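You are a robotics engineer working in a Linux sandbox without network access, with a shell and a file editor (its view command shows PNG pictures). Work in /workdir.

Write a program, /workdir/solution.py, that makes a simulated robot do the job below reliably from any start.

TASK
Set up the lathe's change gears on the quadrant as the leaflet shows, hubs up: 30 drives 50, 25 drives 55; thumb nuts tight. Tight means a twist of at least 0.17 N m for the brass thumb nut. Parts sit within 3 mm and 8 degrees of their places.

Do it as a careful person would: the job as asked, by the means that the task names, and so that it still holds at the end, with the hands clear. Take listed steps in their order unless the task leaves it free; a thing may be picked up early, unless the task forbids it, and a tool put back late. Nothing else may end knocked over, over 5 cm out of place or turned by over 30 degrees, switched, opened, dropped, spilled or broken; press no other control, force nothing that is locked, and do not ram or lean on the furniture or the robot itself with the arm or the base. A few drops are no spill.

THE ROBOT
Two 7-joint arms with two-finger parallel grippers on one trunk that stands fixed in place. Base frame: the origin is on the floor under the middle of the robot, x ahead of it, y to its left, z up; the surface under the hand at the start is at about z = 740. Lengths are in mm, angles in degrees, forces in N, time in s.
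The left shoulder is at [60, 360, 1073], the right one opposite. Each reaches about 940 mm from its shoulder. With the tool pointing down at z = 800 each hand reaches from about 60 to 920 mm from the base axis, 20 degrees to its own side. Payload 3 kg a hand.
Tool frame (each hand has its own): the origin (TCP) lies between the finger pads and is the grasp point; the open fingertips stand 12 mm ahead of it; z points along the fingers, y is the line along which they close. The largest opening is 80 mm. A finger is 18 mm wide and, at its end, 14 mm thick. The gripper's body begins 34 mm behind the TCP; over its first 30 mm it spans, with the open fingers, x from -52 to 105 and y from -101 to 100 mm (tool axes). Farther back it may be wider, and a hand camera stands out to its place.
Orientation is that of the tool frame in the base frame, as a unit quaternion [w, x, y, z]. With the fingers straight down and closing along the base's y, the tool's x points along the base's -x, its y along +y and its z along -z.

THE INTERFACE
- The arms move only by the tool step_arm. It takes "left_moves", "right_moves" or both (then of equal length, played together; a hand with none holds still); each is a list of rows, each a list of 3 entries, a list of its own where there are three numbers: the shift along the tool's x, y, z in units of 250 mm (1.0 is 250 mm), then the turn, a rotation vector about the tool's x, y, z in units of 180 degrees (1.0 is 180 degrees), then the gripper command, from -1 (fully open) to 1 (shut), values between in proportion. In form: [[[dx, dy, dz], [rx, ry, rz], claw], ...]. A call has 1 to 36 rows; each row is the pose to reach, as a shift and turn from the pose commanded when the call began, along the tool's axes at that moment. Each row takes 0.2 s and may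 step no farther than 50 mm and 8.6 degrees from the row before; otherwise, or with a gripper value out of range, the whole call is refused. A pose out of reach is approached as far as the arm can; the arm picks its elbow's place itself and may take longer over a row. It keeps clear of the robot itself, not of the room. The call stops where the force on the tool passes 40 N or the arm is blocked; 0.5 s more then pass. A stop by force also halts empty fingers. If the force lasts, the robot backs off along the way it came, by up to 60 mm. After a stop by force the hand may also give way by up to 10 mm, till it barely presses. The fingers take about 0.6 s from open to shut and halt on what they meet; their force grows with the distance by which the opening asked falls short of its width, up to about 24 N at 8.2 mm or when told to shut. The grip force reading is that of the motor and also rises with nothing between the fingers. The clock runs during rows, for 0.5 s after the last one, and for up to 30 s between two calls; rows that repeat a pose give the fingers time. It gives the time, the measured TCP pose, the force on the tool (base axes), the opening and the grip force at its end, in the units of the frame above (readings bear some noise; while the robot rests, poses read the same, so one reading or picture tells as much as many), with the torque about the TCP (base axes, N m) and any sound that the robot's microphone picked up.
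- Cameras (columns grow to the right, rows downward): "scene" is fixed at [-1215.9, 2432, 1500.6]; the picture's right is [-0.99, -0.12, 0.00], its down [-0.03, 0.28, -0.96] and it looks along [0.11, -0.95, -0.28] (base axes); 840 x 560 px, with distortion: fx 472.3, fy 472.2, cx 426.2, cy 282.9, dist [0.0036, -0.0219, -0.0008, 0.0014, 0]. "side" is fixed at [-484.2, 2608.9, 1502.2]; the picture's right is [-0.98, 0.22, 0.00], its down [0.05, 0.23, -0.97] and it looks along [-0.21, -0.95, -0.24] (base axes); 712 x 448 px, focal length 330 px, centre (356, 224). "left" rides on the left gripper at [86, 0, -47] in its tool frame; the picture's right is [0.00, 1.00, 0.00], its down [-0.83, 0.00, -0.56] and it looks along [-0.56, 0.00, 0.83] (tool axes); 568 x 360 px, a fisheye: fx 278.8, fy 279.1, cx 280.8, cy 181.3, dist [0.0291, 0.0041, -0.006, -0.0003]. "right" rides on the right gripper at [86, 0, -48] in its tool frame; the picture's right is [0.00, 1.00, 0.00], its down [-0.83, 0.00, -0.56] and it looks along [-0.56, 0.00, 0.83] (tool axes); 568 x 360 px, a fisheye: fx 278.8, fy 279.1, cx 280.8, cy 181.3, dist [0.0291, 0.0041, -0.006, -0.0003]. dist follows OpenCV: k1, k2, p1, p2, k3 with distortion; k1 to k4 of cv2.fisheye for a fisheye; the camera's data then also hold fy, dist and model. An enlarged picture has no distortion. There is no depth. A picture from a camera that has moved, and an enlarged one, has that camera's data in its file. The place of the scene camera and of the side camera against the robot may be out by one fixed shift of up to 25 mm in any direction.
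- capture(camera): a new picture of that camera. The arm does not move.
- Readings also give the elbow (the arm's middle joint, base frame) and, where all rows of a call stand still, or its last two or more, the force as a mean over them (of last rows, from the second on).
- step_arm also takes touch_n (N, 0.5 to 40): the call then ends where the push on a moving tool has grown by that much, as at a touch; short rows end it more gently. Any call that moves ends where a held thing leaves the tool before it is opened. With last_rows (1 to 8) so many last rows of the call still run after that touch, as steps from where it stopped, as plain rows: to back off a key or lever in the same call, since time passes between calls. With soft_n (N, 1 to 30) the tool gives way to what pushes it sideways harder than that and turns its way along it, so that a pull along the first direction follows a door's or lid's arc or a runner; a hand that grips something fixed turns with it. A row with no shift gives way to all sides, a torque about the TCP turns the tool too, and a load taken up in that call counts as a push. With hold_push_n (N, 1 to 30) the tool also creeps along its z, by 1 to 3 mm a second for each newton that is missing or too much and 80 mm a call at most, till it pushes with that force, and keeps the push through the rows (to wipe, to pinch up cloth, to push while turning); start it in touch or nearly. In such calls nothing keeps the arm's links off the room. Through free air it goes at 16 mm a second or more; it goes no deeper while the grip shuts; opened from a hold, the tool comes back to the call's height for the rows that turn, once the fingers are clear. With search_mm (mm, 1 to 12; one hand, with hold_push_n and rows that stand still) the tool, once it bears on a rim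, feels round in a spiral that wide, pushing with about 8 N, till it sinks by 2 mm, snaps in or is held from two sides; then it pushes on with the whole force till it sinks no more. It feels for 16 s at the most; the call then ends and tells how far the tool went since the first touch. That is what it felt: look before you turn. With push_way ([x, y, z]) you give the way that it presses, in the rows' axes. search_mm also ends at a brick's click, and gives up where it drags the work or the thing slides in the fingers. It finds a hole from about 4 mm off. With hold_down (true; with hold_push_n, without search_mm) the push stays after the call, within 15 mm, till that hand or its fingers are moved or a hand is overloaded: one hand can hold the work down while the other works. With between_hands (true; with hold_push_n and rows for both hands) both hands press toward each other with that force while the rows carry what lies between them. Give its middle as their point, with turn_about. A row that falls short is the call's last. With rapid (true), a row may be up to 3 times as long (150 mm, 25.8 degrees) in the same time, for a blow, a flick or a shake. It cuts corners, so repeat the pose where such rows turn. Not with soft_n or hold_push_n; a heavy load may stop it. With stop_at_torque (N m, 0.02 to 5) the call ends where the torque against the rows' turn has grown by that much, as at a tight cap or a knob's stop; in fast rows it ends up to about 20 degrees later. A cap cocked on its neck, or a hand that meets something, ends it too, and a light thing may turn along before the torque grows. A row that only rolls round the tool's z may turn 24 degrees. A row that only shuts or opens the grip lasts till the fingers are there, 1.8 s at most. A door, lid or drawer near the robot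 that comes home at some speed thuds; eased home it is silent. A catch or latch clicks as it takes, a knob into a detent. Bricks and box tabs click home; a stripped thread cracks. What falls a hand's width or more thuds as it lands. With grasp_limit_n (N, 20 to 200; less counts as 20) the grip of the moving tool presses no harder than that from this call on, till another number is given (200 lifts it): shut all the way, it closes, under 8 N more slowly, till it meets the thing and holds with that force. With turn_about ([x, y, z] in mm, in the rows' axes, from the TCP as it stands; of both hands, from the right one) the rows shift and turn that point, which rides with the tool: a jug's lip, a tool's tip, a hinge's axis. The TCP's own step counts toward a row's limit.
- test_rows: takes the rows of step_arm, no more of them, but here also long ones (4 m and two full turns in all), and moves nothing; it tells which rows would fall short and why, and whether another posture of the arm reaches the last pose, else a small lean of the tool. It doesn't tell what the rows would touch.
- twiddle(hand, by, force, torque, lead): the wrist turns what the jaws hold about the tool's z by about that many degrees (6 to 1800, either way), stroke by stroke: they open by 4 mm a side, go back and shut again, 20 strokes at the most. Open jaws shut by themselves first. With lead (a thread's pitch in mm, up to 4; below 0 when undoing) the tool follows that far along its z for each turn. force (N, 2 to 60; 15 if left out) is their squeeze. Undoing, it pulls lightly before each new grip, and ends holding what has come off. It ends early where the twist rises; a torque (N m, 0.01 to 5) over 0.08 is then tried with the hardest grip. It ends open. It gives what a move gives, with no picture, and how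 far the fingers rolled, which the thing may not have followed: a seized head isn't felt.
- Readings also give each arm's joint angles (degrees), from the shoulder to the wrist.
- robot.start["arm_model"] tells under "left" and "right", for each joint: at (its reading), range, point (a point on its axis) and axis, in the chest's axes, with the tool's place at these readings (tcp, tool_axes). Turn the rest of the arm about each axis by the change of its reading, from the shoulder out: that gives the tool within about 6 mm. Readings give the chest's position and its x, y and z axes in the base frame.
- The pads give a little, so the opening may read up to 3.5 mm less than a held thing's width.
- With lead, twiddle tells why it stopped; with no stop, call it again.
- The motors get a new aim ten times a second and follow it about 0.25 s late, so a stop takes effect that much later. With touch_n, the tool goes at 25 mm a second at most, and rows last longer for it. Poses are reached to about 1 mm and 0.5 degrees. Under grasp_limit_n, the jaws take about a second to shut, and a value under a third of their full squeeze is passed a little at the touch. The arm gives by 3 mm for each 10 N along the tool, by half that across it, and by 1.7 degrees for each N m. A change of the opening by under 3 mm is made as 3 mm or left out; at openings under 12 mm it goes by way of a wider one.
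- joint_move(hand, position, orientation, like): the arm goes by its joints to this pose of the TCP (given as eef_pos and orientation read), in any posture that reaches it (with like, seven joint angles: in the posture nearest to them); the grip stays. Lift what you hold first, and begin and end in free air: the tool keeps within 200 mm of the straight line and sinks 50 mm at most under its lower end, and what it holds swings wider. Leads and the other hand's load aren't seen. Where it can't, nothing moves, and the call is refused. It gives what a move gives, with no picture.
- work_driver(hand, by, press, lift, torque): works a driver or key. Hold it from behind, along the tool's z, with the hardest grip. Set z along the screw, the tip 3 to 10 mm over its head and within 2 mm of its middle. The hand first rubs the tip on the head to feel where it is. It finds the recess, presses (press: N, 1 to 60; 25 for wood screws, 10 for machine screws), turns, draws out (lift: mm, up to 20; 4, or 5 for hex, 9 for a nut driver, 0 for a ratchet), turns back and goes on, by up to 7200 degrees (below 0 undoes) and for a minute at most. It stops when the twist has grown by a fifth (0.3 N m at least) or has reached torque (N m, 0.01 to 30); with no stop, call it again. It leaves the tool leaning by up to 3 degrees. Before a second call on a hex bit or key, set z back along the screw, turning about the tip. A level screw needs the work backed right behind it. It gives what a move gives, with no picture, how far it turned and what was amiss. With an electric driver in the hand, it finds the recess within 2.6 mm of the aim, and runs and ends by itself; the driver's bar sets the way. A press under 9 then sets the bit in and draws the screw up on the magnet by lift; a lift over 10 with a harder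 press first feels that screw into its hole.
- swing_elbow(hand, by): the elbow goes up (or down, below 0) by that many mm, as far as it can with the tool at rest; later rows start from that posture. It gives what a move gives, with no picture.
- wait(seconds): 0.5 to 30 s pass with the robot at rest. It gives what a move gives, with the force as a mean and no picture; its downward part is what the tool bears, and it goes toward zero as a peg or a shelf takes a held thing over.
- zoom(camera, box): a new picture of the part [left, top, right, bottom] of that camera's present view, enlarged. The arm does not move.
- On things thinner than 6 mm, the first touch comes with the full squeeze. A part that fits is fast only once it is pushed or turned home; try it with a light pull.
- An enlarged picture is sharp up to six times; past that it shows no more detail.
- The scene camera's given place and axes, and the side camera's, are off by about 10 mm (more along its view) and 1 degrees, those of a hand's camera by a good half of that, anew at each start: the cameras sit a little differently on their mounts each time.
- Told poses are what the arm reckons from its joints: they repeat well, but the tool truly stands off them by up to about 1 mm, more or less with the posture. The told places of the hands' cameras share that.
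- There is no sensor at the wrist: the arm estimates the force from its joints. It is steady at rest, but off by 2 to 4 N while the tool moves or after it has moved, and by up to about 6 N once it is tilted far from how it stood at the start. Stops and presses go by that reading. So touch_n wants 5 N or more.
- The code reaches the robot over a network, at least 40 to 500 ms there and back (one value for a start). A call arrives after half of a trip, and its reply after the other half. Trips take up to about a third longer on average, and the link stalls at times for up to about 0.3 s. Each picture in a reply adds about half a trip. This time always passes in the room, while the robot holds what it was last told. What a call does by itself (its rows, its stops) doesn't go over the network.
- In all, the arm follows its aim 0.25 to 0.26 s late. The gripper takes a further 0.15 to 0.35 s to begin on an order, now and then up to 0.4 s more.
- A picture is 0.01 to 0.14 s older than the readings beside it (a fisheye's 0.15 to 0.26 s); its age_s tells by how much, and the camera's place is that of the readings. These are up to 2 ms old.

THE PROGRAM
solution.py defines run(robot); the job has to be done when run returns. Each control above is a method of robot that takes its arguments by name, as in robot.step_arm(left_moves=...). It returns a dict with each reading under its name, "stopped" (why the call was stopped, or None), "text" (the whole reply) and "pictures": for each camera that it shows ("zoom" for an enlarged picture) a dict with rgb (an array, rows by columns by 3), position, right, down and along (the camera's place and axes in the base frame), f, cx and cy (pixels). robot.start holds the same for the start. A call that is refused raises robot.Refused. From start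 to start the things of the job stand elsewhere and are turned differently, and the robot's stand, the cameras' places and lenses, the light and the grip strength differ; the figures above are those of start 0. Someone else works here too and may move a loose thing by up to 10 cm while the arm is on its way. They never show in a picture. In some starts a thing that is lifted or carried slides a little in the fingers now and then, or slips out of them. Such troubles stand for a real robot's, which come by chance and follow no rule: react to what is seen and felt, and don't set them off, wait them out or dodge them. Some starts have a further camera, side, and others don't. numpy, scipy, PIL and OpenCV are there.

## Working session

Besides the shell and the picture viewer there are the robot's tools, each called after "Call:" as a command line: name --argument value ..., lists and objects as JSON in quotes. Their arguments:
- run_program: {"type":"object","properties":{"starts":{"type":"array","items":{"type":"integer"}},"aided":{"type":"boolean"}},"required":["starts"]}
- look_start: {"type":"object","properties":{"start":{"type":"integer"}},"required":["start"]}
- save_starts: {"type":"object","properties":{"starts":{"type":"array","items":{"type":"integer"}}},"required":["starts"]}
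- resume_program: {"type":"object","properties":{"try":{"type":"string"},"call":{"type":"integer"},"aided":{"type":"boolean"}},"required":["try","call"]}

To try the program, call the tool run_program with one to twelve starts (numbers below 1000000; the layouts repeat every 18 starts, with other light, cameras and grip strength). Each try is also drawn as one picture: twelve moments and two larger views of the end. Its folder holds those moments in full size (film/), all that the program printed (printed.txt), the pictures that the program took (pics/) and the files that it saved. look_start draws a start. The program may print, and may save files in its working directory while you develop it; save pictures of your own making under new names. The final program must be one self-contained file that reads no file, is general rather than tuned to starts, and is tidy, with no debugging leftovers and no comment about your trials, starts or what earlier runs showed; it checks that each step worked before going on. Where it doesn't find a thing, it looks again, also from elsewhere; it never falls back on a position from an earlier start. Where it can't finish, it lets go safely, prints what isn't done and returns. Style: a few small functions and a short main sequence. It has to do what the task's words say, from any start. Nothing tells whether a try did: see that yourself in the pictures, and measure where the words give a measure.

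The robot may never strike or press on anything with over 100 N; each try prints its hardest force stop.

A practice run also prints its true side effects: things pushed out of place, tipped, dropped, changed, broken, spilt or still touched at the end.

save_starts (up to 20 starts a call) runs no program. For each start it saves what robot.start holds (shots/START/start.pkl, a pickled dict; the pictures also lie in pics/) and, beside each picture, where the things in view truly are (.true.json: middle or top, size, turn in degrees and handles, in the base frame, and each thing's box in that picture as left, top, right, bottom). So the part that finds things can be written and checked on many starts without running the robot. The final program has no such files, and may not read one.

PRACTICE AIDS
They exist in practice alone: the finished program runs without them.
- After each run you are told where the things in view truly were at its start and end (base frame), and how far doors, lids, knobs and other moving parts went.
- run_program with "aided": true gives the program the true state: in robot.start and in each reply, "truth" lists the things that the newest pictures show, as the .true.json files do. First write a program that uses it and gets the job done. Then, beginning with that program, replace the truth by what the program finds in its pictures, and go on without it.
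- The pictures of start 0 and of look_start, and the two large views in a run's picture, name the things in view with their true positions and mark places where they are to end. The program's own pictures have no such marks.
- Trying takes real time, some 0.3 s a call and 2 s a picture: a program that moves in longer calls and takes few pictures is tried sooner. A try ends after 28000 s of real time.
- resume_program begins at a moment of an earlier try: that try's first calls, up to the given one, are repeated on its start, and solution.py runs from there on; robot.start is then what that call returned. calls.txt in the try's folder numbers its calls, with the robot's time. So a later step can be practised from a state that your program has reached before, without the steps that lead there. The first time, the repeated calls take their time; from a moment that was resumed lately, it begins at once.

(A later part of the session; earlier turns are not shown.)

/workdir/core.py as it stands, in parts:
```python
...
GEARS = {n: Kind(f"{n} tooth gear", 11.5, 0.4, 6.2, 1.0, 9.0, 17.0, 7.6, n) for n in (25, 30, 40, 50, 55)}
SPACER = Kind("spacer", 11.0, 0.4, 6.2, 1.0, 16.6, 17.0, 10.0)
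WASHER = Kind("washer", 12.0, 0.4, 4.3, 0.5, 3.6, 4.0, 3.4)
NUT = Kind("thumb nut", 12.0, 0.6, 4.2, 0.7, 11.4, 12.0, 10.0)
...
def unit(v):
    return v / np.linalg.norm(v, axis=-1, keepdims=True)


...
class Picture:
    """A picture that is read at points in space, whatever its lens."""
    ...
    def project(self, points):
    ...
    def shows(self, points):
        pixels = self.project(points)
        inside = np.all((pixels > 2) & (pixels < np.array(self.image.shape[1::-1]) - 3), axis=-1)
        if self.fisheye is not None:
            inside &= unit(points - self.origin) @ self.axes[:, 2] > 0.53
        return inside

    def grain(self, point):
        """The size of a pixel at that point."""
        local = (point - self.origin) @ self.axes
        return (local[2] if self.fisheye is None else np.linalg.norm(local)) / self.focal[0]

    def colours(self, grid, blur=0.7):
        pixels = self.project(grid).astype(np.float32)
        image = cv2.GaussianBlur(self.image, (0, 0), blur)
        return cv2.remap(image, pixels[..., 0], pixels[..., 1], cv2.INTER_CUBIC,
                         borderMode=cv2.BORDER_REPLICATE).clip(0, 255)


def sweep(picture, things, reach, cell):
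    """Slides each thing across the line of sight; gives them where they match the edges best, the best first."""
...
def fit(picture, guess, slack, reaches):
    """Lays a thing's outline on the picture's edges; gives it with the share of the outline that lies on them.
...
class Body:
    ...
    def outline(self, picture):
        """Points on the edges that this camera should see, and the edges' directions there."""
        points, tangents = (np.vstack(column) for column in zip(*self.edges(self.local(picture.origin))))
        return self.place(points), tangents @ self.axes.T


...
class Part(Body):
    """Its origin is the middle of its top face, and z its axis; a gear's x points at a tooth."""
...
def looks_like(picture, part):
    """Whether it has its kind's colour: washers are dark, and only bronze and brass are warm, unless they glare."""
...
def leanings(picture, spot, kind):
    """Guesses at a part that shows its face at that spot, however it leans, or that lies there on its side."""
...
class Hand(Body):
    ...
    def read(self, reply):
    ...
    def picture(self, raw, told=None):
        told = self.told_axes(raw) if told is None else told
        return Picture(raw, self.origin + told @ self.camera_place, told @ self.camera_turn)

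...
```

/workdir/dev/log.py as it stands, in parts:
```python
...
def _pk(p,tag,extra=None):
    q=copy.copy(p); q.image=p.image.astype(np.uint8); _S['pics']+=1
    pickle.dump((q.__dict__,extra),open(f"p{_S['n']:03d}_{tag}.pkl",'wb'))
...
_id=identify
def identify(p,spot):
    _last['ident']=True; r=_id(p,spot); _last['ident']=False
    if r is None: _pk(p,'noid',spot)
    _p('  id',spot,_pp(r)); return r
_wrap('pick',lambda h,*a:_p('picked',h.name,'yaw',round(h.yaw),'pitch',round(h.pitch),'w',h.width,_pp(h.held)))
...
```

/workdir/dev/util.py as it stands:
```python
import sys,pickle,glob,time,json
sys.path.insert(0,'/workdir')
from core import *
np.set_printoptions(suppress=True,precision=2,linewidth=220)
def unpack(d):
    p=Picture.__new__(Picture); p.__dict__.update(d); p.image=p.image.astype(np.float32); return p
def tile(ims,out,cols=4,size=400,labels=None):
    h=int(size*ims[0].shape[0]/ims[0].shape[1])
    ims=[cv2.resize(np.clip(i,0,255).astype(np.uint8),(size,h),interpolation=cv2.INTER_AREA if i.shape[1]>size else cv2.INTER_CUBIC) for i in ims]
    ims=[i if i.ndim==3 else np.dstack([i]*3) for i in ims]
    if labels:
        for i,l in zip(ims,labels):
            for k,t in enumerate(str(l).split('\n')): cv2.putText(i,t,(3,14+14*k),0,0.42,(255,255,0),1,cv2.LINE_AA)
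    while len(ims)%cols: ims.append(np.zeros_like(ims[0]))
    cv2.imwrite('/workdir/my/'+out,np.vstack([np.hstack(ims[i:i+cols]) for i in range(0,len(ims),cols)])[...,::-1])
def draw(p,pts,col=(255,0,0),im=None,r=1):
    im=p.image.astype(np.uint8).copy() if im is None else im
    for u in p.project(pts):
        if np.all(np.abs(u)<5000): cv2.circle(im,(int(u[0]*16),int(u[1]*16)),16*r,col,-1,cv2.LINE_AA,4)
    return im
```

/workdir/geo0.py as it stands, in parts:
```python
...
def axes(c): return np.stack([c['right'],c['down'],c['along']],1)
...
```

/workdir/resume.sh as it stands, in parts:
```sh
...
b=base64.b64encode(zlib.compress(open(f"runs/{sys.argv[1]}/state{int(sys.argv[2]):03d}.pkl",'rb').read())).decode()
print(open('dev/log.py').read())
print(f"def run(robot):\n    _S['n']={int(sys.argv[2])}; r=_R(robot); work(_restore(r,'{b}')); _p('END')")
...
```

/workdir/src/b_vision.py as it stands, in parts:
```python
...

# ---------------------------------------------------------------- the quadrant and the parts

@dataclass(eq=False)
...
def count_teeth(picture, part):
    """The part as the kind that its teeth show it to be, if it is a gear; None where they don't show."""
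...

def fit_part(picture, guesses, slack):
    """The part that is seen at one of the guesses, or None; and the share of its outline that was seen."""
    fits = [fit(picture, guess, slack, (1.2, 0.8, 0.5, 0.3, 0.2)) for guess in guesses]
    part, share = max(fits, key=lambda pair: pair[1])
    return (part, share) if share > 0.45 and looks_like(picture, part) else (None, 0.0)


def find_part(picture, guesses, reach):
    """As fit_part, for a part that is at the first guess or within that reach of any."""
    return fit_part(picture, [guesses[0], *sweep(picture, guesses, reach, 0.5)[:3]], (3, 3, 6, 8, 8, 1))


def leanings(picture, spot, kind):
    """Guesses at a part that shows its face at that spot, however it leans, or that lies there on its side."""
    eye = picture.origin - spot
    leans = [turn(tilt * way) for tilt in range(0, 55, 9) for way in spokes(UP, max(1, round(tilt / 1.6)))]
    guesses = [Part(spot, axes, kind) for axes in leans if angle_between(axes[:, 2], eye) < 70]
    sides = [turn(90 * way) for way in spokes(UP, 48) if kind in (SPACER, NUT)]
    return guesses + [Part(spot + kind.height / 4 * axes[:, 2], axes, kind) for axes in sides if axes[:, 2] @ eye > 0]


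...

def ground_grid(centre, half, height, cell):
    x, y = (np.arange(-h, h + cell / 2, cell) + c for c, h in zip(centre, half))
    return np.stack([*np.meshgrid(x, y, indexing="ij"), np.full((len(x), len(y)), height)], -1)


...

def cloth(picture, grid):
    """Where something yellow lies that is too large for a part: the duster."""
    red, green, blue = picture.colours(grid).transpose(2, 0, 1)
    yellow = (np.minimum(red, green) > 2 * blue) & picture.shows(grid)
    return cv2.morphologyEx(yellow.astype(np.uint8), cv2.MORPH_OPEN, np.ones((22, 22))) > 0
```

```bash
cd /workdir && grep -v -E "fit None|INSPECT.*None" runs/028_start8/printed.txt | sed -n '1,140p' | cut -c1-190
```

```text
[241 0s] == STEP thumb nut middle
[243 657s]   fit thumb nut [542.08 112.33 761.93] ax [-0.01  0.    1.  ] ph 0.0 0.8
[246 663s] feel 1.0 [542.06 112.34 764.4 ] off [-0.86 -0.04  0.5 ] F [-0.7, -1.6, -1.2]
[248 667s]    * step_arm right [541.5, 111.6, 843.1] [-1.1, 0.4, -1.0] 0.0 stopped in row 6 (right hand): the held thing left the tool; the commanded pose is now the []
Trying again: the thumb nut is not between the fingers.
[252 672s]   id [504.5 110.6 760. ] thumb nut [506.05 110.71 756.03] ax [0.   0.25 0.97] ph 0.6
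[253 672s]   id [581.  250.1 760. ] None
[254 672s]   id [579.5 250.1 760. ] None
[260 691s]   fit thumb nut [543.18  57.19 760.7 ] ax [ 0.   -0.02  1.  ] ph 0.1 0.76
[263 697s] feel 0.7 [543.18  57.14 763.27] off [0.22 0.16 0.63] F [-1.8, 0.3, -0.2]
[265 702s] picked right yaw 80 pitch 0 w 22.8 thumb nut [0.17 0.19 3.2 ] ax [ 0.01 -0.   -1.  ] ph -100.2
[266 702s]   fit thumb nut [543.27  56.78 863.69] ax [0. 0. 1.] ph 0.1 0.94
[266 702s] hold thumb nut [ 0.5  -0.27  2.61] ax [-0.01  0.   -1.  ] ph -100.2 w 22.8
[266 702s] plan_place 0
[268 706s] sight [ 0.13 -0.04 -0.17] -0.14
[269 706s]   fit thumb nut [704.24  55.13 862.64] ax [-0.    0.01  1.  ] ph -79.5 0.9
[269 706s] hold thumb nut [ 0.58 -0.25  2.56] ax [-0.  0. -1.] ph -100.3 w 22.8
[271 711s] feel 2.6 [704.94  55.64 839.19] off [-0.34 -0.24  2.61] F [-4.1, -1.2, 5.8]
[272 771s]    * twiddle right [704.1, 56.1, 838.0] [-2.5, -0.4, -0.5] 35.8  [] {'hand': 'right', 'by': 1100, 'torque': 0.1, 'lead': 1.25} 980.0
[273 838s]    * twiddle right [704.4, 55.3, 834.6] [-0.6, -0.3, -1.1] 35.8  [] {'hand': 'right', 'by': 1100, 'torque': 0.1, 'lead': 1.25} 890.0
[274 873s]    * twiddle right [704.5, 55.6, 833.3] [-1.5, -0.3, 0.1] 35.8 the twist at the wrist rose to the torque asked for [] {'hand': 'right', 'by': 1100, 'torque': 0.1, 'lead': 1.25} 26
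[275 881s]    * twiddle right [704.4, 55.5, 833.1] [-1.1, 0.0, -0.2] 35.8  [] {'hand': 'right', 'by': 60, 'torque': 0.27} 60.0
[284 934s] wring [704.3  55.6 834.2]
[285 949s]    * twiddle right [704.4, 55.2, 834.2] [-1.0, -1.2, -1.2] 36.3  [] {'hand': 'right', 'by': 40, 'torque': 0.18} 40.0
[286 971s]    * twiddle right [705.2, 54.9, 834.7] [-1.9, 0.1, 0.1] 37.0 the twist at the wrist rose to the torque asked for [] {'hand': 'right', 'by': 50, 'torque': 0.18} 37.0
[289 975s]   fit thumb nut [704.43  55.27 831.52] ax [-0.  0.  1.] ph -0.0 0.83
[289 975s] INSPECT middle thumb nut [ 0.24 -0.2   0.92]
[289 975s] == STEP thumb nut leadscrew
Trying again: no hand gets at the thumb nut.
[297 988s]   id [603.9  485.41 760.  ] spacer [602.5  492.39 765.66] ax [ 0.19 -0.04  0.98] ph 0.5
[300 993s]   id [502.41 113.97 760.  ] thumb nut [505.62 110.82 752.29] ax [-0.    0.01  1.  ] ph 0.0
[301 993s]   id [572.91 200.97 760.  ] None
[302 993s]   id [572.91 257.97 760.  ] None
[303 993s]   id [572.91 200.97 760.  ] None
[304 993s]   id [572.91 257.97 760.  ] None
[305 993s]   id [572.91 143.97 760.  ] None
[307 1009s]   fit thumb nut [505.64 110.17 752.79] ax [-0. -0.  1.] ph 0.0 0.85
[310 1015s] feel 0.5 [505.64 110.16 755.21] off [-0.44 -0.26 -0.01] F [1.3, 1.1, 0.9]
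[312 1019s] picked left yaw -16 pitch 0 w 22.7 thumb nut [-0.34  0.38  2.41] ax [-0. -0. -1.] ph 164.1
[313 1019s]   fit thumb nut [505.11 110.15 862.76] ax [ 0. -0.  1.] ph 0.0 0.92
[313 1019s] hold thumb nut [-0.31 -0.27  3.14] ax [ 0.   -0.01 -1.  ] ph 164.1 w 22.7
[313 1019s] plan_place 0
[315 1023s] sight [0.31 0.05 0.13] -0.41
[316 1023s]   fit thumb nut [682.59   8.41 863.47] ax [-0.01 -0.01  1.  ] ph 15.6 0.94
[316 1023s] hold thumb nut [-0.28 -0.28  3.13] ax [ 0.   -0.01 -1.  ] ph 164.1 w 22.7
[318 1028s] feel 0.5 [682.63   9.69 839.93] off [-0.23  0.41 -0.03] F [0.8, 0.7, 2.1]
[319 1092s]    * twiddle left [682.0, 10.1, 838.6] [1.4, 1.8, 0.5] 35.6  [] {'hand': 'left', 'by': 1100, 'torque': 0.1, 'lead': 1.25} 1100.0
[320 1152s]    * twiddle left [681.9, 9.7, 838.7] [2.4, 1.5, 0.5] 35.6  [] {'hand': 'left', 'by': 1100, 'torque': 0.1, 'lead': 1.25} 940.0
[321 1212s]    * twiddle left [682.0, 9.4, 838.6] [1.3, 2.6, 0.6] 35.6  [] {'hand': 'left', 'by': 1100, 'torque': 0.1, 'lead': 1.25} 900.0
[322 1272s]    * twiddle left [682.1, 9.8, 838.3] [2.6, 1.5, 1.5] 35.6  [] {'hand': 'left', 'by': 1100, 'torque': 0.1, 'lead': 1.25} 900.0
Trying again: the thumb nut does not bite on the leadscrew stud.
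[326 1284s]   fit thumb nut [682.31   9.87 831.94] ax [-0. -0.  1.] ph 0.0 0.8
[326 1284s] INSPECT leadscrew thumb nut [-0.57  0.44  1.46]
[328 1288s]   fit thumb nut [682.16  10.36 831.95] ax [ 0. -0.  1.] ph 0.0 0.88
[331 1294s] feel 0.6 [682.16  10.42 837.38] off [ 0.54 -0.12  0.22] F [2.0, 3.9, 1.1]
[333 1298s] picked left yaw -56 pitch -24 w 22.7 thumb nut [ 7.52 -0.4  15.97] ax [0.41 0.   0.91] ph 121.5
Trying again: the thumb nut has to be turned up.
[333 1298s] plan_place 0
[336 1308s] feel 1.3 [440.9  -89.59 755.49] off [-0.2  -0.01  1.31] F [1.1, 1.8, 3.6]
[338 1311s] aside 0 48 thumb nut [423.72 -89.99 751.97] ax [-1.  0.  0.] ph 89.9
[345 1327s]   fit thumb nut [428.21 -90.36 751.62] ax [-1.    0.03  0.01] ph -1.1 0.82
[348 1333s] feel 0.7 [428.21 -90.36 756.98] off [ 0.39 -0.14  0.62] F [-2.7, -1.7, -0.4]
[350 1337s]    * step_arm right [428.2, -90.0, 818.5] [-0.9, -0.5, -1.0] 0.0 stopped in row 5 (right hand): the held thing left the tool; the commanded pose is now the []
Trying again: the thumb nut is not between the fingers.
[354 1341s]   id [433.2 -89.5 760. ] spacer [426.54 -91.33 766.2 ] ax [-1.   -0.   -0.07] ph 180.0
[364 1361s]   id [572.91 200.97 760.  ] 25 tooth gear [579.49 201.86 765.89] ax [ 0.03 -0.05  1.  ] ph -6.4
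[365 1361s]   id [572.91 257.97 760.  ] None
[366 1361s]   id [572.91 142.47 760.  ] None
[370 1372s]   id [692.53 -13.08 760.  ] None
[376 1384s]   id [584.4  248.41 760.  ] None
[377 1384s]   id [708.9    5.41 760.  ] None
[378 1384s]   id [641.4  488.41 760.  ] thumb nut [639.75 487.76 762.31] ax [0.55 0.16 0.82] ph -1.6
[379 1384s]   id [749.4  464.41 760.  ] thumb nut [744.92 457.68 757.8 ] ax [-0.01 -1.   -0.05] ph -0.4
[380 1384s]   id [660.9  444.91 760.  ] washer [670.15 447.22 763.43] ax [-0.47  0.37  0.8 ] ph 6.9
[381 1384s]   id [606.9  462.91 760.  ] washer [613.92 458.25 756.64] ax [0.66 0.01 0.75] ph 0.0
[382 1384s]   id [584.4  140.41 760.  ] None
[383 1384s]   id [732.9  494.41 760.  ] spacer [735.33 491.88 755.74] ax [-0.42 -0.39  0.82] ph -5.3
[384 1384s]   id [584.4  248.41 760.  ] None
[386 1404s]   fit thumb nut [746.25 462.78 766.06] ax [-1.    0.01 -0.01] ph 179.7 0.72
[389 1410s] feel 0.9 [746.25 462.78 771.55] off [ 0.25 -0.38  0.75] F [-0.1, 0.7, 0.7]
Trying again: the thumb nut is not between the fingers.
Trying again: no hand gets at the thumb nut.
[406 1441s]   id [572.91 256.47 760.  ] None
[407 1441s]   id [572.91 142.47 760.  ] None
[411 1450s]   id [689.53  -5.58 760.  ] None
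[417 1462s]   id [708.9    5.41 760.  ] None
[418 1462s]   id [585.9  249.91 760.  ] None
[419 1462s]   id [627.9  491.41 760.  ] thumb nut [627.19 486.54 763.41] ax [0.09 0.32 0.94] ph -0.8
[420 1462s]   id [689.4  492.91 760.  ] thumb nut [688.27 491.86 767.58] ax [-0.95  0.31  0.02] ph 68.3
[421 1462s]   id [756.9  414.91 760.  ] None
[422 1462s]   id [662.4  494.41 760.  ] thumb nut [650.   495.24 766.61] ax [ 0.7  -0.14  0.7 ] ph 5.3
[423 1462s]   id [645.9  471.91 760.  ] thumb nut [642.33 475.76 767.36] ax [-0.67 -0.74 -0.01] ph -43.0
[424 1462s]   id [659.4  477.91 760.  ] thumb nut [655.76 476.81 765.11] ax [-0.63  0.32  0.7 ] ph 8.5
[425 1462s]   id [710.4  453.91 760.  ] washer [714.84 452.03 760.29] ax [ 0.56 -0.09  0.82] ph 1.7
[426 1462s]   id [585.9  249.91 760.  ] None
[427 1462s]   id [711.9    3.91 760.  ] None
[428 1462s]   id [756.9  411.91 760.  ] washer [752.57 415.79 758.3 ] ax [-0.09  0.44  0.89] ph 1.4
Trying again: no hand gets at the thumb nut.
[437 1496s]   id [572.91 256.47 760.  ] None
[438 1496s]   id [572.91 257.97 760.  ] None
[439 1496s]   id [572.91 143.97 760.  ] None
[448 1518s]   id [584.4  248.41 760.  ] None
[449 1518s]   id [708.9    5.41 760.  ] None
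[450 1518s]   id [618.9  488.41 760.  ] thumb nut [612.03 487.6  763.28] ax [-0.53  0.25  0.81] ph 4.9
[451 1518s]   id [689.4  492.91 760.  ] thumb nut [690.65 494.12 760.72] ax [ 0.94 -0.33 -0.02] ph 73.2
[452 1518s]   id [650.4  471.91 760.  ] thumb nut [642.89 478.63 765.09] ax [-0.76 -0.65  0.02] ph -48.3
[453 1518s]   id [662.4  480.91 760.  ] thumb nut [652.93 484.31 767.91] ax [0.61 0.1  0.79] ph -2.2
[454 1518s]   id [690.9   66.91 760.  ] None
[455 1518s]   id [725.4  429.91 760.  ] spacer [724.76 431.06 763.05] ax [-0.92  0.39 -0.05] ph 73.8
[456 1518s]   id [584.4  248.41 760.  ] None
Trying again: no hand gets at the thumb nut.
[463 1545s]   id [686.4  492.91 760.  ] thumb nut [685.26 486.23 760.72] ax [ 0.96 -0.26 -0.03] ph 81.5
[464 1545s]   id [606.9  489.91 760.  ] spacer [607.04 489.08 761.74] ax [0.04 0.06 1.  ] ph -0.0
Trying again: no hand gets at the thumb nut.
[471 1560s]   id [584.4  138.91 760.  ] washer [585.54 140.14 759.24] ax [-0.53  0.38  0.76] ph 8.9
[472 1560s]   id [686.4  492.91 760.  ] thumb nut [685.67 487.04 758.71] ax [ 0.96 -0.28 -0.04] ph 83.2
Trying again: no hand gets at the thumb nut.
[481 1577s]   id [572.91 256.47 760.  ] None
[482 1577s]   id [572.91 256.47 760.  ] None
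[486 1587s]   id [691.03 -13.08 760.  ] None
[492 1599s]   id [708.9    5.41 760.  ] None
[493 1599s]   id [584.4  248.41 760.  ] None
[494 1599s]   id [627.9  491.41 760.  ] thumb nut [628.22 490.96 759.19] ax [0.1  0.3  0.95] ph -0.9
[495 1599s]   id [689.4  494.41 760.  ] thumb nut [690.02 493.99 760.85] ax [ 0.95 -0.33 -0.  ] ph 71.4
[496 1599s]   id [663.9  489.91 760.  ] spacer [671.53 494.85 768.17] ax [ 0.72 -0.69 -0.  ] ph 46.1
[497 1599s]   id [645.9  473.41 760.  ] thumb nut [641.88 476.52 766.89] ax [-0.77 -0.64  0.  ] ph -50.2
[498 1599s]   id [692.4   68.41 760.  ] None
[499 1599s]   id [773.4  474.91 760.  ] thumb nut [774.49 479.04 761.78] ax [ 0.55 -0.18  0.82] ph 5.1
[500 1599s]   id [581.4  249.91 760.  ] None
Trying again: no hand gets at the thumb nut.
[509 1629s]   id [574.41 254.97 760.  ] None
[518 1647s]   id [708.9    5.41 760.  ] 25 tooth gear [708.31   7.05 762.42] ax [-0.44 -0.42  0.8 ] ph -7.2
[519 1647s]   id [584.4  249.91 760.  ] None
[520 1647s]   id [689.4  492.91 760.  ] spacer [690.4  493.64 764.1 ] ax [ 0.93 -0.36  0.  ] ph 68.4
[521 1647s]   id [587.4  249.91 760.  ] None
[524 1658s]   id [571.41 196.47 760.  ] None
[525 1658s]   id [571.41 253.47 760.  ] None
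[526 1658s]   id [571.41 196.47 760.  ] None
[527 1658s]   id [572.91 251.97 760.  ] None
[531 1672s]   id [ 626.53 -194.58  760.  ] None
```

```bash
cd /workdir && ls runs/028_start8/pics | head -8; cat runs/028_start8/pics/$(ls runs/028_start8/pics | grep zoom.json | head -1); head -5 runs/028_start8/calls.txt | cut -c1-200; python3 - <<'P'
import re
s=open('dev/log.py').read()
s=s.replace("    if r is None: _pk(p,'noid',spot)\n","    _pk(p,'id',(spot,r and (r.origin,r.axes,r.kind.name)))\n").replace("def identify(p,spot):","def identify(p,spot,*a):").replace("r=_id(p,spot);","r=_id(p,spot,*a);")
open('dev/log.py','w').write(s)
P
ls runs/028_start8/pics | wc -l; ls runs/028_start8/pics | grep png | tr '\n' ' ' | cut -c1-1500
```

```text
284_zoom.json
284_zoom.png
286_zoom.json
286_zoom.png
294_right.json
294_right.png
295_zoom.json
295_zoom.png
{"position": [589.7, 100.7, 965.5], "right": [0.0023, 1.0, 0.0002], "down": [0.8288, -0.002, 0.5595], "along": [0.5595, -0.0012, -0.8288], "f": 1724.3, "cx": 212.1, "cy": 234.5, "age_s": 0.192}1 2.3 s step_arm
2 4.8 s step_arm
3 6.7 s step_arm
4 6.9 s capture
5 7.2 s zoom
312
284_zoom.png 286_zoom.png 294_right.png 295_zoom.png 296_zoom.png 297_zoom.png 299_zoom.png 302_zoom.png 304_zoom.png 310_zoom.png 312_zoom.png 313_zoom.png 337_zoom.png 339_zoom.png 341_zoom.png 345_left.png 346_zoom.png 348_left.png 349_zoom.png 350_zoom.png 351_zoom.png 352_zoom.png 353_zoom.png 354_zoom.png 356_zoom.png 362_zoom.png 364_zoom.png 365_zoom.png 378_zoom.png 380_zoom.png 392_zoom.png 394_zoom.png 397_zoom.png 406_right.png 407_zoom.png 409_zoom.png 411_zoom.png 414_left.png 416_left.png 417_zoom.png 418_zoom.png 419_zoom.png 422_right.png 423_zoom.png 425_right.png 428_left.png 429_zoom.png 430_zoom.png 431_zoom.png 432_zoom.png 433_zoom.png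 434_zoom.png 435_zoom.png 436_zoom.png 437_zoom.png 439_zoom.png 447_left.png 449_zoom.png 451_zoom.png 453_zoom.png 455_zoom.png 457_left.png 459_left.png 460_zoom.png 461_zoom.png 464_right.png 465_zoom.png 467_right.png 470_left.png 471_zoom.png 472_zoom.png 473_zoom.png 474_zoom.png 475_zoom.png 476_zoom.png 477_zoom.png 478_zoom.png 479_zoom.png 480_zoom.png 481_zoom.png 482_zoom.png 484_zoom.png 487_zoom.png 489_left.png 491_left.png 492_zoom.png 493_zoom.png 494_zoom.png 497_right.png 499_right.png 502_left.png 503_zoom.png 504_zoom.png 505_zoom.png 506_zoom.png 507_zoom.png 508_zoom.png 509_zoom.png 510_zoom.png 511_zoom.png 513_zoom.png 515_zoom.png 517_left.png 518_zoom.png 519_zoom.png 521_zoom.png 523_zoom.png 525_left.png 526_zoom.png 527_zoom.png 529_zoom.png 532_zoom.png 534_left.png 536_left.png 537_zoom.p
```

```bash
cd /workdir && python3 - <<'P'
import cv2,numpy as np
ns=[397,407,417,431,432,433,435,439]
ims=[]
for n in ns:
    im=cv2.imread(f'runs/028_start8/pics/{n}_zoom.png'); h,w=im.shape[:2]; s=max(h,w); o=np.zeros((s,s,3),np.uint8); o[:h,:w]=im
    o=cv2.resize(o,(400,400)); cv2.putText(o,f'{n} {w}x{h}',(3,15),0,.5,(0,255,255)); ims.append(o)
cv2.imwrite('my/a.png',np.vstack([np.hstack(ims[:4]),np.hstack(ims[4:])]))
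P
```

```text
(no output)
```

View /workdir/my/a.png

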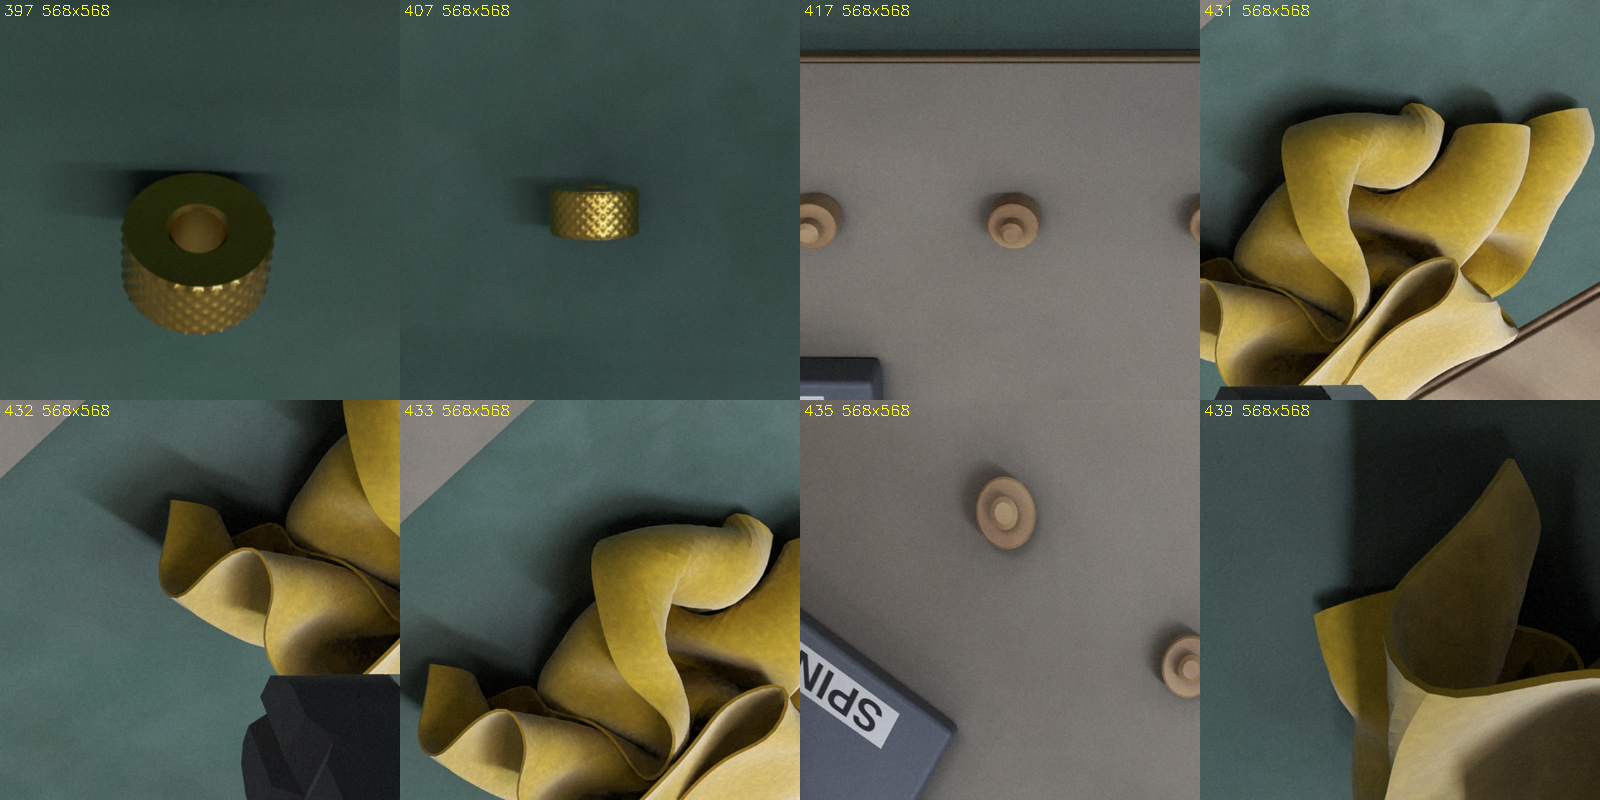

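```bash
cd /workdir && cat > dev/v9.py <<'P'
from util import *
import os
from multiprocessing import Pool
K={k.name:k for k in (*GEARS.values(),SPACER,WASHER,NUT)}
def load(f):
    j=json.load(open(f[:-4]+'.json')); j['rgb']=cv2.imread(f)[...,::-1]
    return Picture(j,np.array(j['position']),np.stack([j['right'],j['down'],j['along']],1))
def job(f):
    p=load(f); h,w=p.image.shape[:2]
    ray=p.axes@np.r_[(np.array([w/2,h/2])-p.centre)/p.focal,1]; spot=p.origin+ray*(760-p.origin[2])/ray[2]
    half=w/2*p.grain(spot)
    if p.origin[2]<1020 or half>85: return None
    out=[]
    for kind in (GEARS[40],SPACER,WASHER,NUT):
        g=leanings(p,spot,kind)
        fits=[fit(p,x,(3,3,6,8,8,1),(1.2,.8,.5,.3,.2)) for x in [g[0],*sweep(p,g,10,.5)[:3]]]
        out+=[(kind.name,x.origin,x.axes,s) for x,s in fits]
    return f,spot,out
if __name__=='__main__':
    fs=sorted(glob.glob('/workdir/runs/028_start8/pics/*_zoom.png'))+sorted(glob.glob('/workdir/runs/02[26]_start*/pics/*_zoom.png'))
    with Pool(2) as P: R=[r for r in P.map(job,fs,4) if r]
    pickle.dump(R,open('far.pkl','wb')); print(len(R))
P
cd dev && time OMP_NUM_THREADS=1 OPENBLAS_NUM_THREADS=1 python3 v9.py
```

```text
236
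real	3m31.932s
user	6m43.037s
sys	0m1.838s
```

```bash
cd /workdir && cat > dev/v10.py <<'P'
from v9 import *
def clarity(picture, thing, noise=0.25):
    points, tangents = thing.outline(picture)
    step = max(picture.grain(thing.origin), 0.15)
    normals = unit(np.cross(points - picture.origin, tangents))
    along = np.cross(normals, unit(points - picture.origin))
    offs=np.array([-1,0,1.])*step*1.5
    grid = points[:, None, None] + offs[None,:,None,None]*normals[:,None,None] + 2*offs[None,None,:,None]*along[:,None,None]
    c=np.sqrt(picture.colours(grid.reshape(len(points),9,3))+10).reshape(len(points),3,3,3)
    n=((c[:,2]-c[:,0]).mean(1)**2).sum(-1); t=((c[:,:,2]-c[:,:,0]).mean(1)**2).sum(-1)/4
    return np.mean((n-t)/(n+t+noise**2)*picture.shows(points))
if __name__=='__main__':
    R=pickle.load(open('far.pkl','rb')); rows=[]
    for f,spot,out in R:
        p=load(f); c=[]
        for name,o,a,s in out:
            x=Part(o,a,K[name])
            if looks_like(p,x): c.append((clarity(p,x),s,name,x))
        if c: rows.append((*max(c,key=lambda t:t[0]),f,max(t[1] for t in c)))
    rows.sort(key=lambda r:r[0])
    print(np.array([r[0] for r in rows]).round(2))
    pickle.dump(rows,open('rows.pkl','wb'))
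P
cd dev && python3 v10.py
```

```text
[0.15 0.23 0.24 0.24 0.24 0.27 0.27 0.28 0.29 0.29 0.3  0.31 0.31 0.31 0.31 0.32 0.32 0.32 0.32 0.32 0.32 0.33 0.34 0.34 0.35 0.35 0.36 0.37 0.38 0.38 0.38 0.38 0.39 0.39 0.39 0.39 0.39 0.39 0.39 0.4  0.4  0.41 0.42
 0.42 0.43 0.43 0.44 0.44 0.45 0.46 0.46 0.46 0.47 0.49 0.49 0.49 0.5  0.5  0.5  0.5  0.51 0.51 0.51 0.51 0.52 0.52 0.52 0.52 0.53 0.53 0.53 0.54 0.54 0.54 0.54 0.55 0.55 0.55 0.55 0.55 0.55 0.55 0.55 0.56 0.56 0.56
 0.56 0.57 0.57 0.57 0.57 0.58 0.59 0.59 0.62 0.65 0.77 0.85 0.86 0.86 0.86 0.87 0.88 0.88 0.88 0.88 0.88 0.88 0.88 0.88 0.88 0.88 0.89 0.9  0.9  0.9  0.9  0.9  0.9  0.9  0.9  0.9  0.91 0.91 0.91 0.91 0.91 0.91 0.91
 0.91 0.91 0.91 0.91 0.92 0.92 0.92 0.92 0.92 0.92 0.92 0.92 0.92 0.92 0.92 0.93 0.93 0.93 0.93 0.93 0.93 0.93 0.93 0.93 0.93 0.94 0.94 0.94 0.94 0.94 0.94 0.94 0.94 0.94 0.94 0.94 0.94 0.94 0.94 0.94 0.95 0.95 0.95
 0.95 0.95 0.95 0.95 0.95 0.95 0.95 0.95 0.95 0.95 0.95 0.95 0.95 0.96 0.96 0.96 0.96 0.96 0.96 0.96 0.96 0.96 0.96 0.96 0.96 0.96 0.96 0.96 0.96 0.96 0.96 0.97 0.97 0.97 0.97 0.97 0.97 0.97 0.97 0.97 0.97 0.97 0.97
 0.97 0.97 0.97 0.97 0.97 0.97 0.97 0.97 0.98 0.98 0.98 0.98 0.98 0.98 0.98 0.98 0.98 0.98 0.98 0.98 0.99]
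```

```bash
cd /workdir/dev && cat > v11.py <<'P'
from v10 import *
rows=pickle.load(open('rows.pkl','rb'))
sel=[r for r in rows if 0.575<r[0]<0.875]
ims=[];lab=[]
for c,s,name,x,f,_ in sel:
    p=load(f); im=draw(p,x.outline(p)[0]); u=p.project(x.origin).astype(int).clip(130,430); ims.append(im[u[1]-130:u[1]+130,u[0]-130:u[0]+130]); lab.append(f"{c:.2f} {s:.2f} {name}\n{f[14:]}")
tile(ims,'a.png',6,260,lab)
R={}
for f in sorted(glob.glob('/workdir/runs/02[268]_start*/p*_fit.pkl')):
    d,e=pickle.load(open(f,'rb')); p=unpack(d)
    if e[3] is None:
        if '028' in f and int(f[-11:-8])>380: continue
        slack=(0.3, 0.3, 2, 0.5, 0.5, 1) if len(e[0])==7 else (3,3,6,8,8,1)
        print('none',f[14:],e[1],np.round(max(clarity(p,fit(p,Part(*g,K[e[1]]),slack,(1.2,.8,.5,.3,.2))[0]) for g in e[0]),2)); continue
    part=Part(*e[3],K[e[1]]); ctx='table' if part.origin[2]<775 else 'stud' if part.origin[2]<840 else 'hand'
    c=clarity(p,part); R.setdefault((e[1][-6:],ctx),[]).append(c)
    if c<0.6: print('low',f[14:],e[1],ctx,round(c,2))
for k,v in sorted(R.items()): print(k,len(v),np.percentile(v,[0,5,50,100]))
P
python3 v11.py
```

```text
none 022_start3/p188_fit.pkl washer 0.42
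none 022_start3/p196_fit.pkl washer 0.22
none 022_start3/p198_fit.pkl washer 0.29
none 022_start3/p293_fit.pkl thumb nut 0.24
none 022_start3/p295_fit.pkl thumb nut 0.26
none 022_start5/p140_fit.pkl 25 tooth gear 0.1
none 022_start5/p142_fit.pkl 25 tooth gear 0.08
none 022_start5/p275_fit.pkl thumb nut 0.96
none 022_start5/p282_fit.pkl thumb nut 0.27
none 022_start5/p284_fit.pkl thumb nut 0.29
none 022_start5/p286_fit.pkl thumb nut 0.95
none 022_start5/p292_fit.pkl thumb nut 0.27
none 022_start5/p294_fit.pkl thumb nut 0.29
none 022_start5/p296_fit.pkl thumb nut 0.95
none 022_start5/p304_fit.pkl thumb nut 0.26
none 022_start5/p306_fit.pkl thumb nut 0.29
none 022_start6/p279_fit.pkl thumb nut 0.25
none 022_start6/p281_fit.pkl thumb nut 0.25
none 026_start0/p141_fit.pkl 25 tooth gear 0.1
none 026_start0/p143_fit.pkl 25 tooth gear 0.1
none 026_start0/p155_fit.pkl 25 tooth gear 0.76
none 026_start0/p162_fit.pkl 25 tooth gear 0.12
none 026_start0/p164_fit.pkl 25 tooth gear 0.1
none 026_start0/p202_fit.pkl washer 0.75
none 026_start0/p208_fit.pkl washer 0.27
none 026_start0/p210_fit.pkl washer 0.36
low 026_start2/p190_fit.pkl washer stud 0.3
low 026_start2/p192_fit.pkl washer stud 0.24
low 026_start4/p107_fit.pkl 50 tooth gear stud 0.6
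none 026_start4/p120_fit.pkl spacer 0.14
none 026_start4/p122_fit.pkl spacer 0.09
low 026_start7/p106_fit.pkl 50 tooth gear stud 0.58
none 026_start7/p108_fit.pkl spacer 0.79
none 026_start7/p116_fit.pkl spacer 0.09
none 026_start7/p118_fit.pkl spacer 0.09
low 026_start8/p072_fit.pkl 30 tooth gear stud 0.6
none 026_start8/p255_fit.pkl thumb nut 0.31
none 026_start8/p257_fit.pkl thumb nut 0.26
none 028_start8/p256_fit.pkl thumb nut 0.27
none 028_start8/p258_fit.pkl thumb nut 0.26
none 028_start8/p291_fit.pkl thumb nut 0.28
none 028_start8/p293_fit.pkl thumb nut 0.27
none 028_start8/p340_fit.pkl thumb nut 0.36
none 028_start8/p342_fit.pkl thumb nut 0.26
none 028_start8/p356_fit.pkl thumb nut 0.3
none 028_start8/p358_fit.pkl thumb nut 0.3
low 028_start8/p386_fit.pkl thumb nut table 0.5
('h gear', 'hand') 83 [0.73 0.75 0.81 0.87]
('h gear', 'stud') 40 [0.58 0.6  0.65 0.75]
('h gear', 'table') 43 [0.86 0.89 0.91 0.95]
('mb nut', 'hand') 66 [0.75 0.76 0.81 0.88]
('mb nut', 'stud') 33 [0.82 0.84 0.87 0.91]
('mb nut', 'table') 38 [0.5  0.83 0.9  0.96]
('spacer', 'hand') 40 [0.72 0.74 0.77 0.82]
('spacer', 'stud') 20 [0.63 0.66 0.71 0.77]
('spacer', 'table') 21 [0.93 0.93 0.94 0.97]
('washer', 'hand') 61 [0.62 0.65 0.71 0.79]
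('washer', 'stud') 32 [0.24 0.47 0.69 0.77]
('washer', 'table') 32 [0.87 0.87 0.9  0.96]
```

View /workdir/my/a.png

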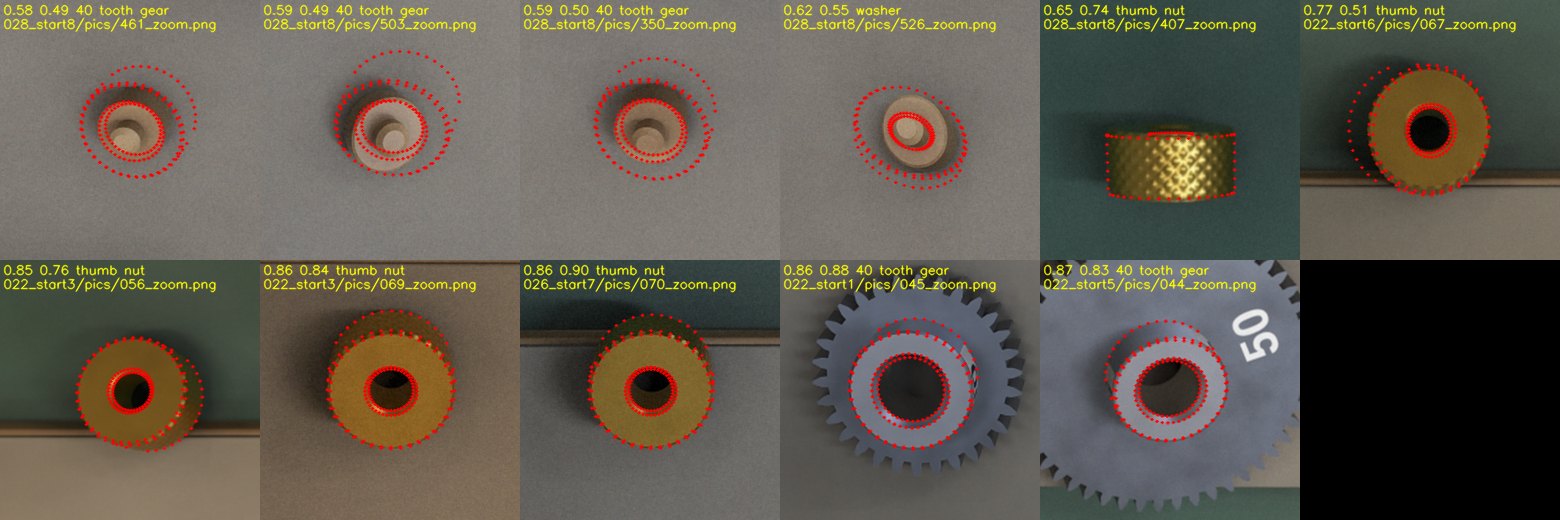

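```bash
cd /workdir
python3 - <<'P'
def sub(f,a,b):
    s=open(f).read(); assert s.count(a)==1,(f,a,s.count(a)); open(f,'w').write(s.replace(a,b))
A,B,C,D,E=['src/'+n for n in ('a_head.py','b_vision.py','c_hand.py','d_bench.py','e_job.py')]
sub(B,'''# ---------------------------------------------------------------- the quadrant and the parts
''','''def clarity(picture, thing):
    """How well the picture's shading changes across the outline rather than along it: up to 1."""
    points, tangents = thing.outline(picture)
    sight = unit(points - picture.origin)
    normals = unit(np.cross(sight, tangents))
    steps = np.array([-1.5, 0, 1.5]) * max(picture.grain(thing.origin), 0.15)
    grid = np.stack([points + a * normals + 2 * b * np.cross(normals, sight) for a in steps for b in steps])
    patch = np.sqrt(picture.colours(grid) + 10).reshape(3, 3, -1, 3)
    over = ((patch[2] - patch[0]).mean(0) ** 2).sum(-1)
    along = ((patch[:, 2] - patch[:, 0]).mean(0) ** 2).sum(-1) / 4
    return np.mean((over - along) / (over + along + 0.06) * picture.shows(points))


# ---------------------------------------------------------------- the quadrant and the parts
''')
s=open(B).read()
i=s.index('def fit_part'); j=s.index('def leanings')
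s=s[:i]+'''def fit_part(picture, guesses, slack):
    """The part that is seen at one of the guesses, or None; and how surely, up to 1."""
    fits = [fit(picture, guess, slack, (1.2, 0.8, 0.5, 0.3, 0.2)) for guess in guesses]
    part, match = max(((part, (share + clarity(picture, part)) / 2) for part, share in fits), key=lambda pair: pair[1])
    return (part, match) if match > 0.5 and looks_like(picture, part) else (None, 0.0)


def find_part(picture, guesses, reach):
    """As fit_part, for a part that is within that reach of a guess; the first guess is the likeliest."""
    trials = [guesses[0], *sweep(picture, guesses[:1], reach, 0.5), *sweep(picture, guesses, reach, 0.5)[:3]]
    return fit_part(picture, trials, (3, 3, 6, 8, 8, 1))


'''+s[j:]
i=s.index('def identify'); j=s.index('def ground_grid')
s=s[:i]+'''def identify(picture, spot, wanted):
    """The part that is near that spot, or None; in doubt, it is taken for the wanted kind."""
    fits = [find_part(picture, leanings(picture, spot, kind), 10) for kind in (GEARS[40], SPACER, WASHER, NUT)]
    fits = [(count_teeth(picture, part), match + 0.05 * (part.kind == wanted)) for part, match in fits if match > 0.63]
    return max((pair for pair in fits if pair[0]), key=lambda pair: pair[1], default=[None])[0]


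'''+s[j:]
i=s.index('def cloth')
s=s[:i]+'''def cloth(picture, grid):
    """Where something yellow lies that is too large for a part: the duster."""
    red, green, blue = picture.colours(grid).transpose(2, 0, 1)
    yellow = ((np.minimum(red, green) > 1.6 * blue) & picture.shows(grid)).astype(np.uint8)
    _, patches, stats, _ = cv2.connectedComponentsWithStats(cv2.morphologyEx(yellow, cv2.MORPH_CLOSE, np.ones((4, 4))))
    return (patches > 0) & (stats[patches, cv2.CC_STAT_AREA] > 1000)


'''
open(B,'w').write(s)
P
cat > dev/v12.py <<'P'
from v9 import *
ims=[];lab=[]
for f in sorted(glob.glob('/workdir/runs/02[268]_start*/pics/*_left.png')):
    p=load(f)
    if p.origin[2]>1100 or '000_' in f or '005_' in f: continue
    c=np.r_[p.origin[:2]+p.axes[:2,2]*(p.origin[2]-740)/-p.axes[2,2],740]
    if '028' not in f and c[0]<600: continue
    g=ground_grid(c,(130,250),760,1.5); im=p.colours(g); m=cloth(p,g)
    im[cv2.morphologyEx(m.astype(np.uint8),cv2.MORPH_GRADIENT,np.ones((2,2)))>0]=(255,0,0)
    if c[1]>100: ims.append(im); lab.append(f[14:])
print(len(ims)); tile(ims[:24],'a.png',4,400,lab[:24])
P
./build.sh; cd dev; python3 v12.py
```

```text
33
```

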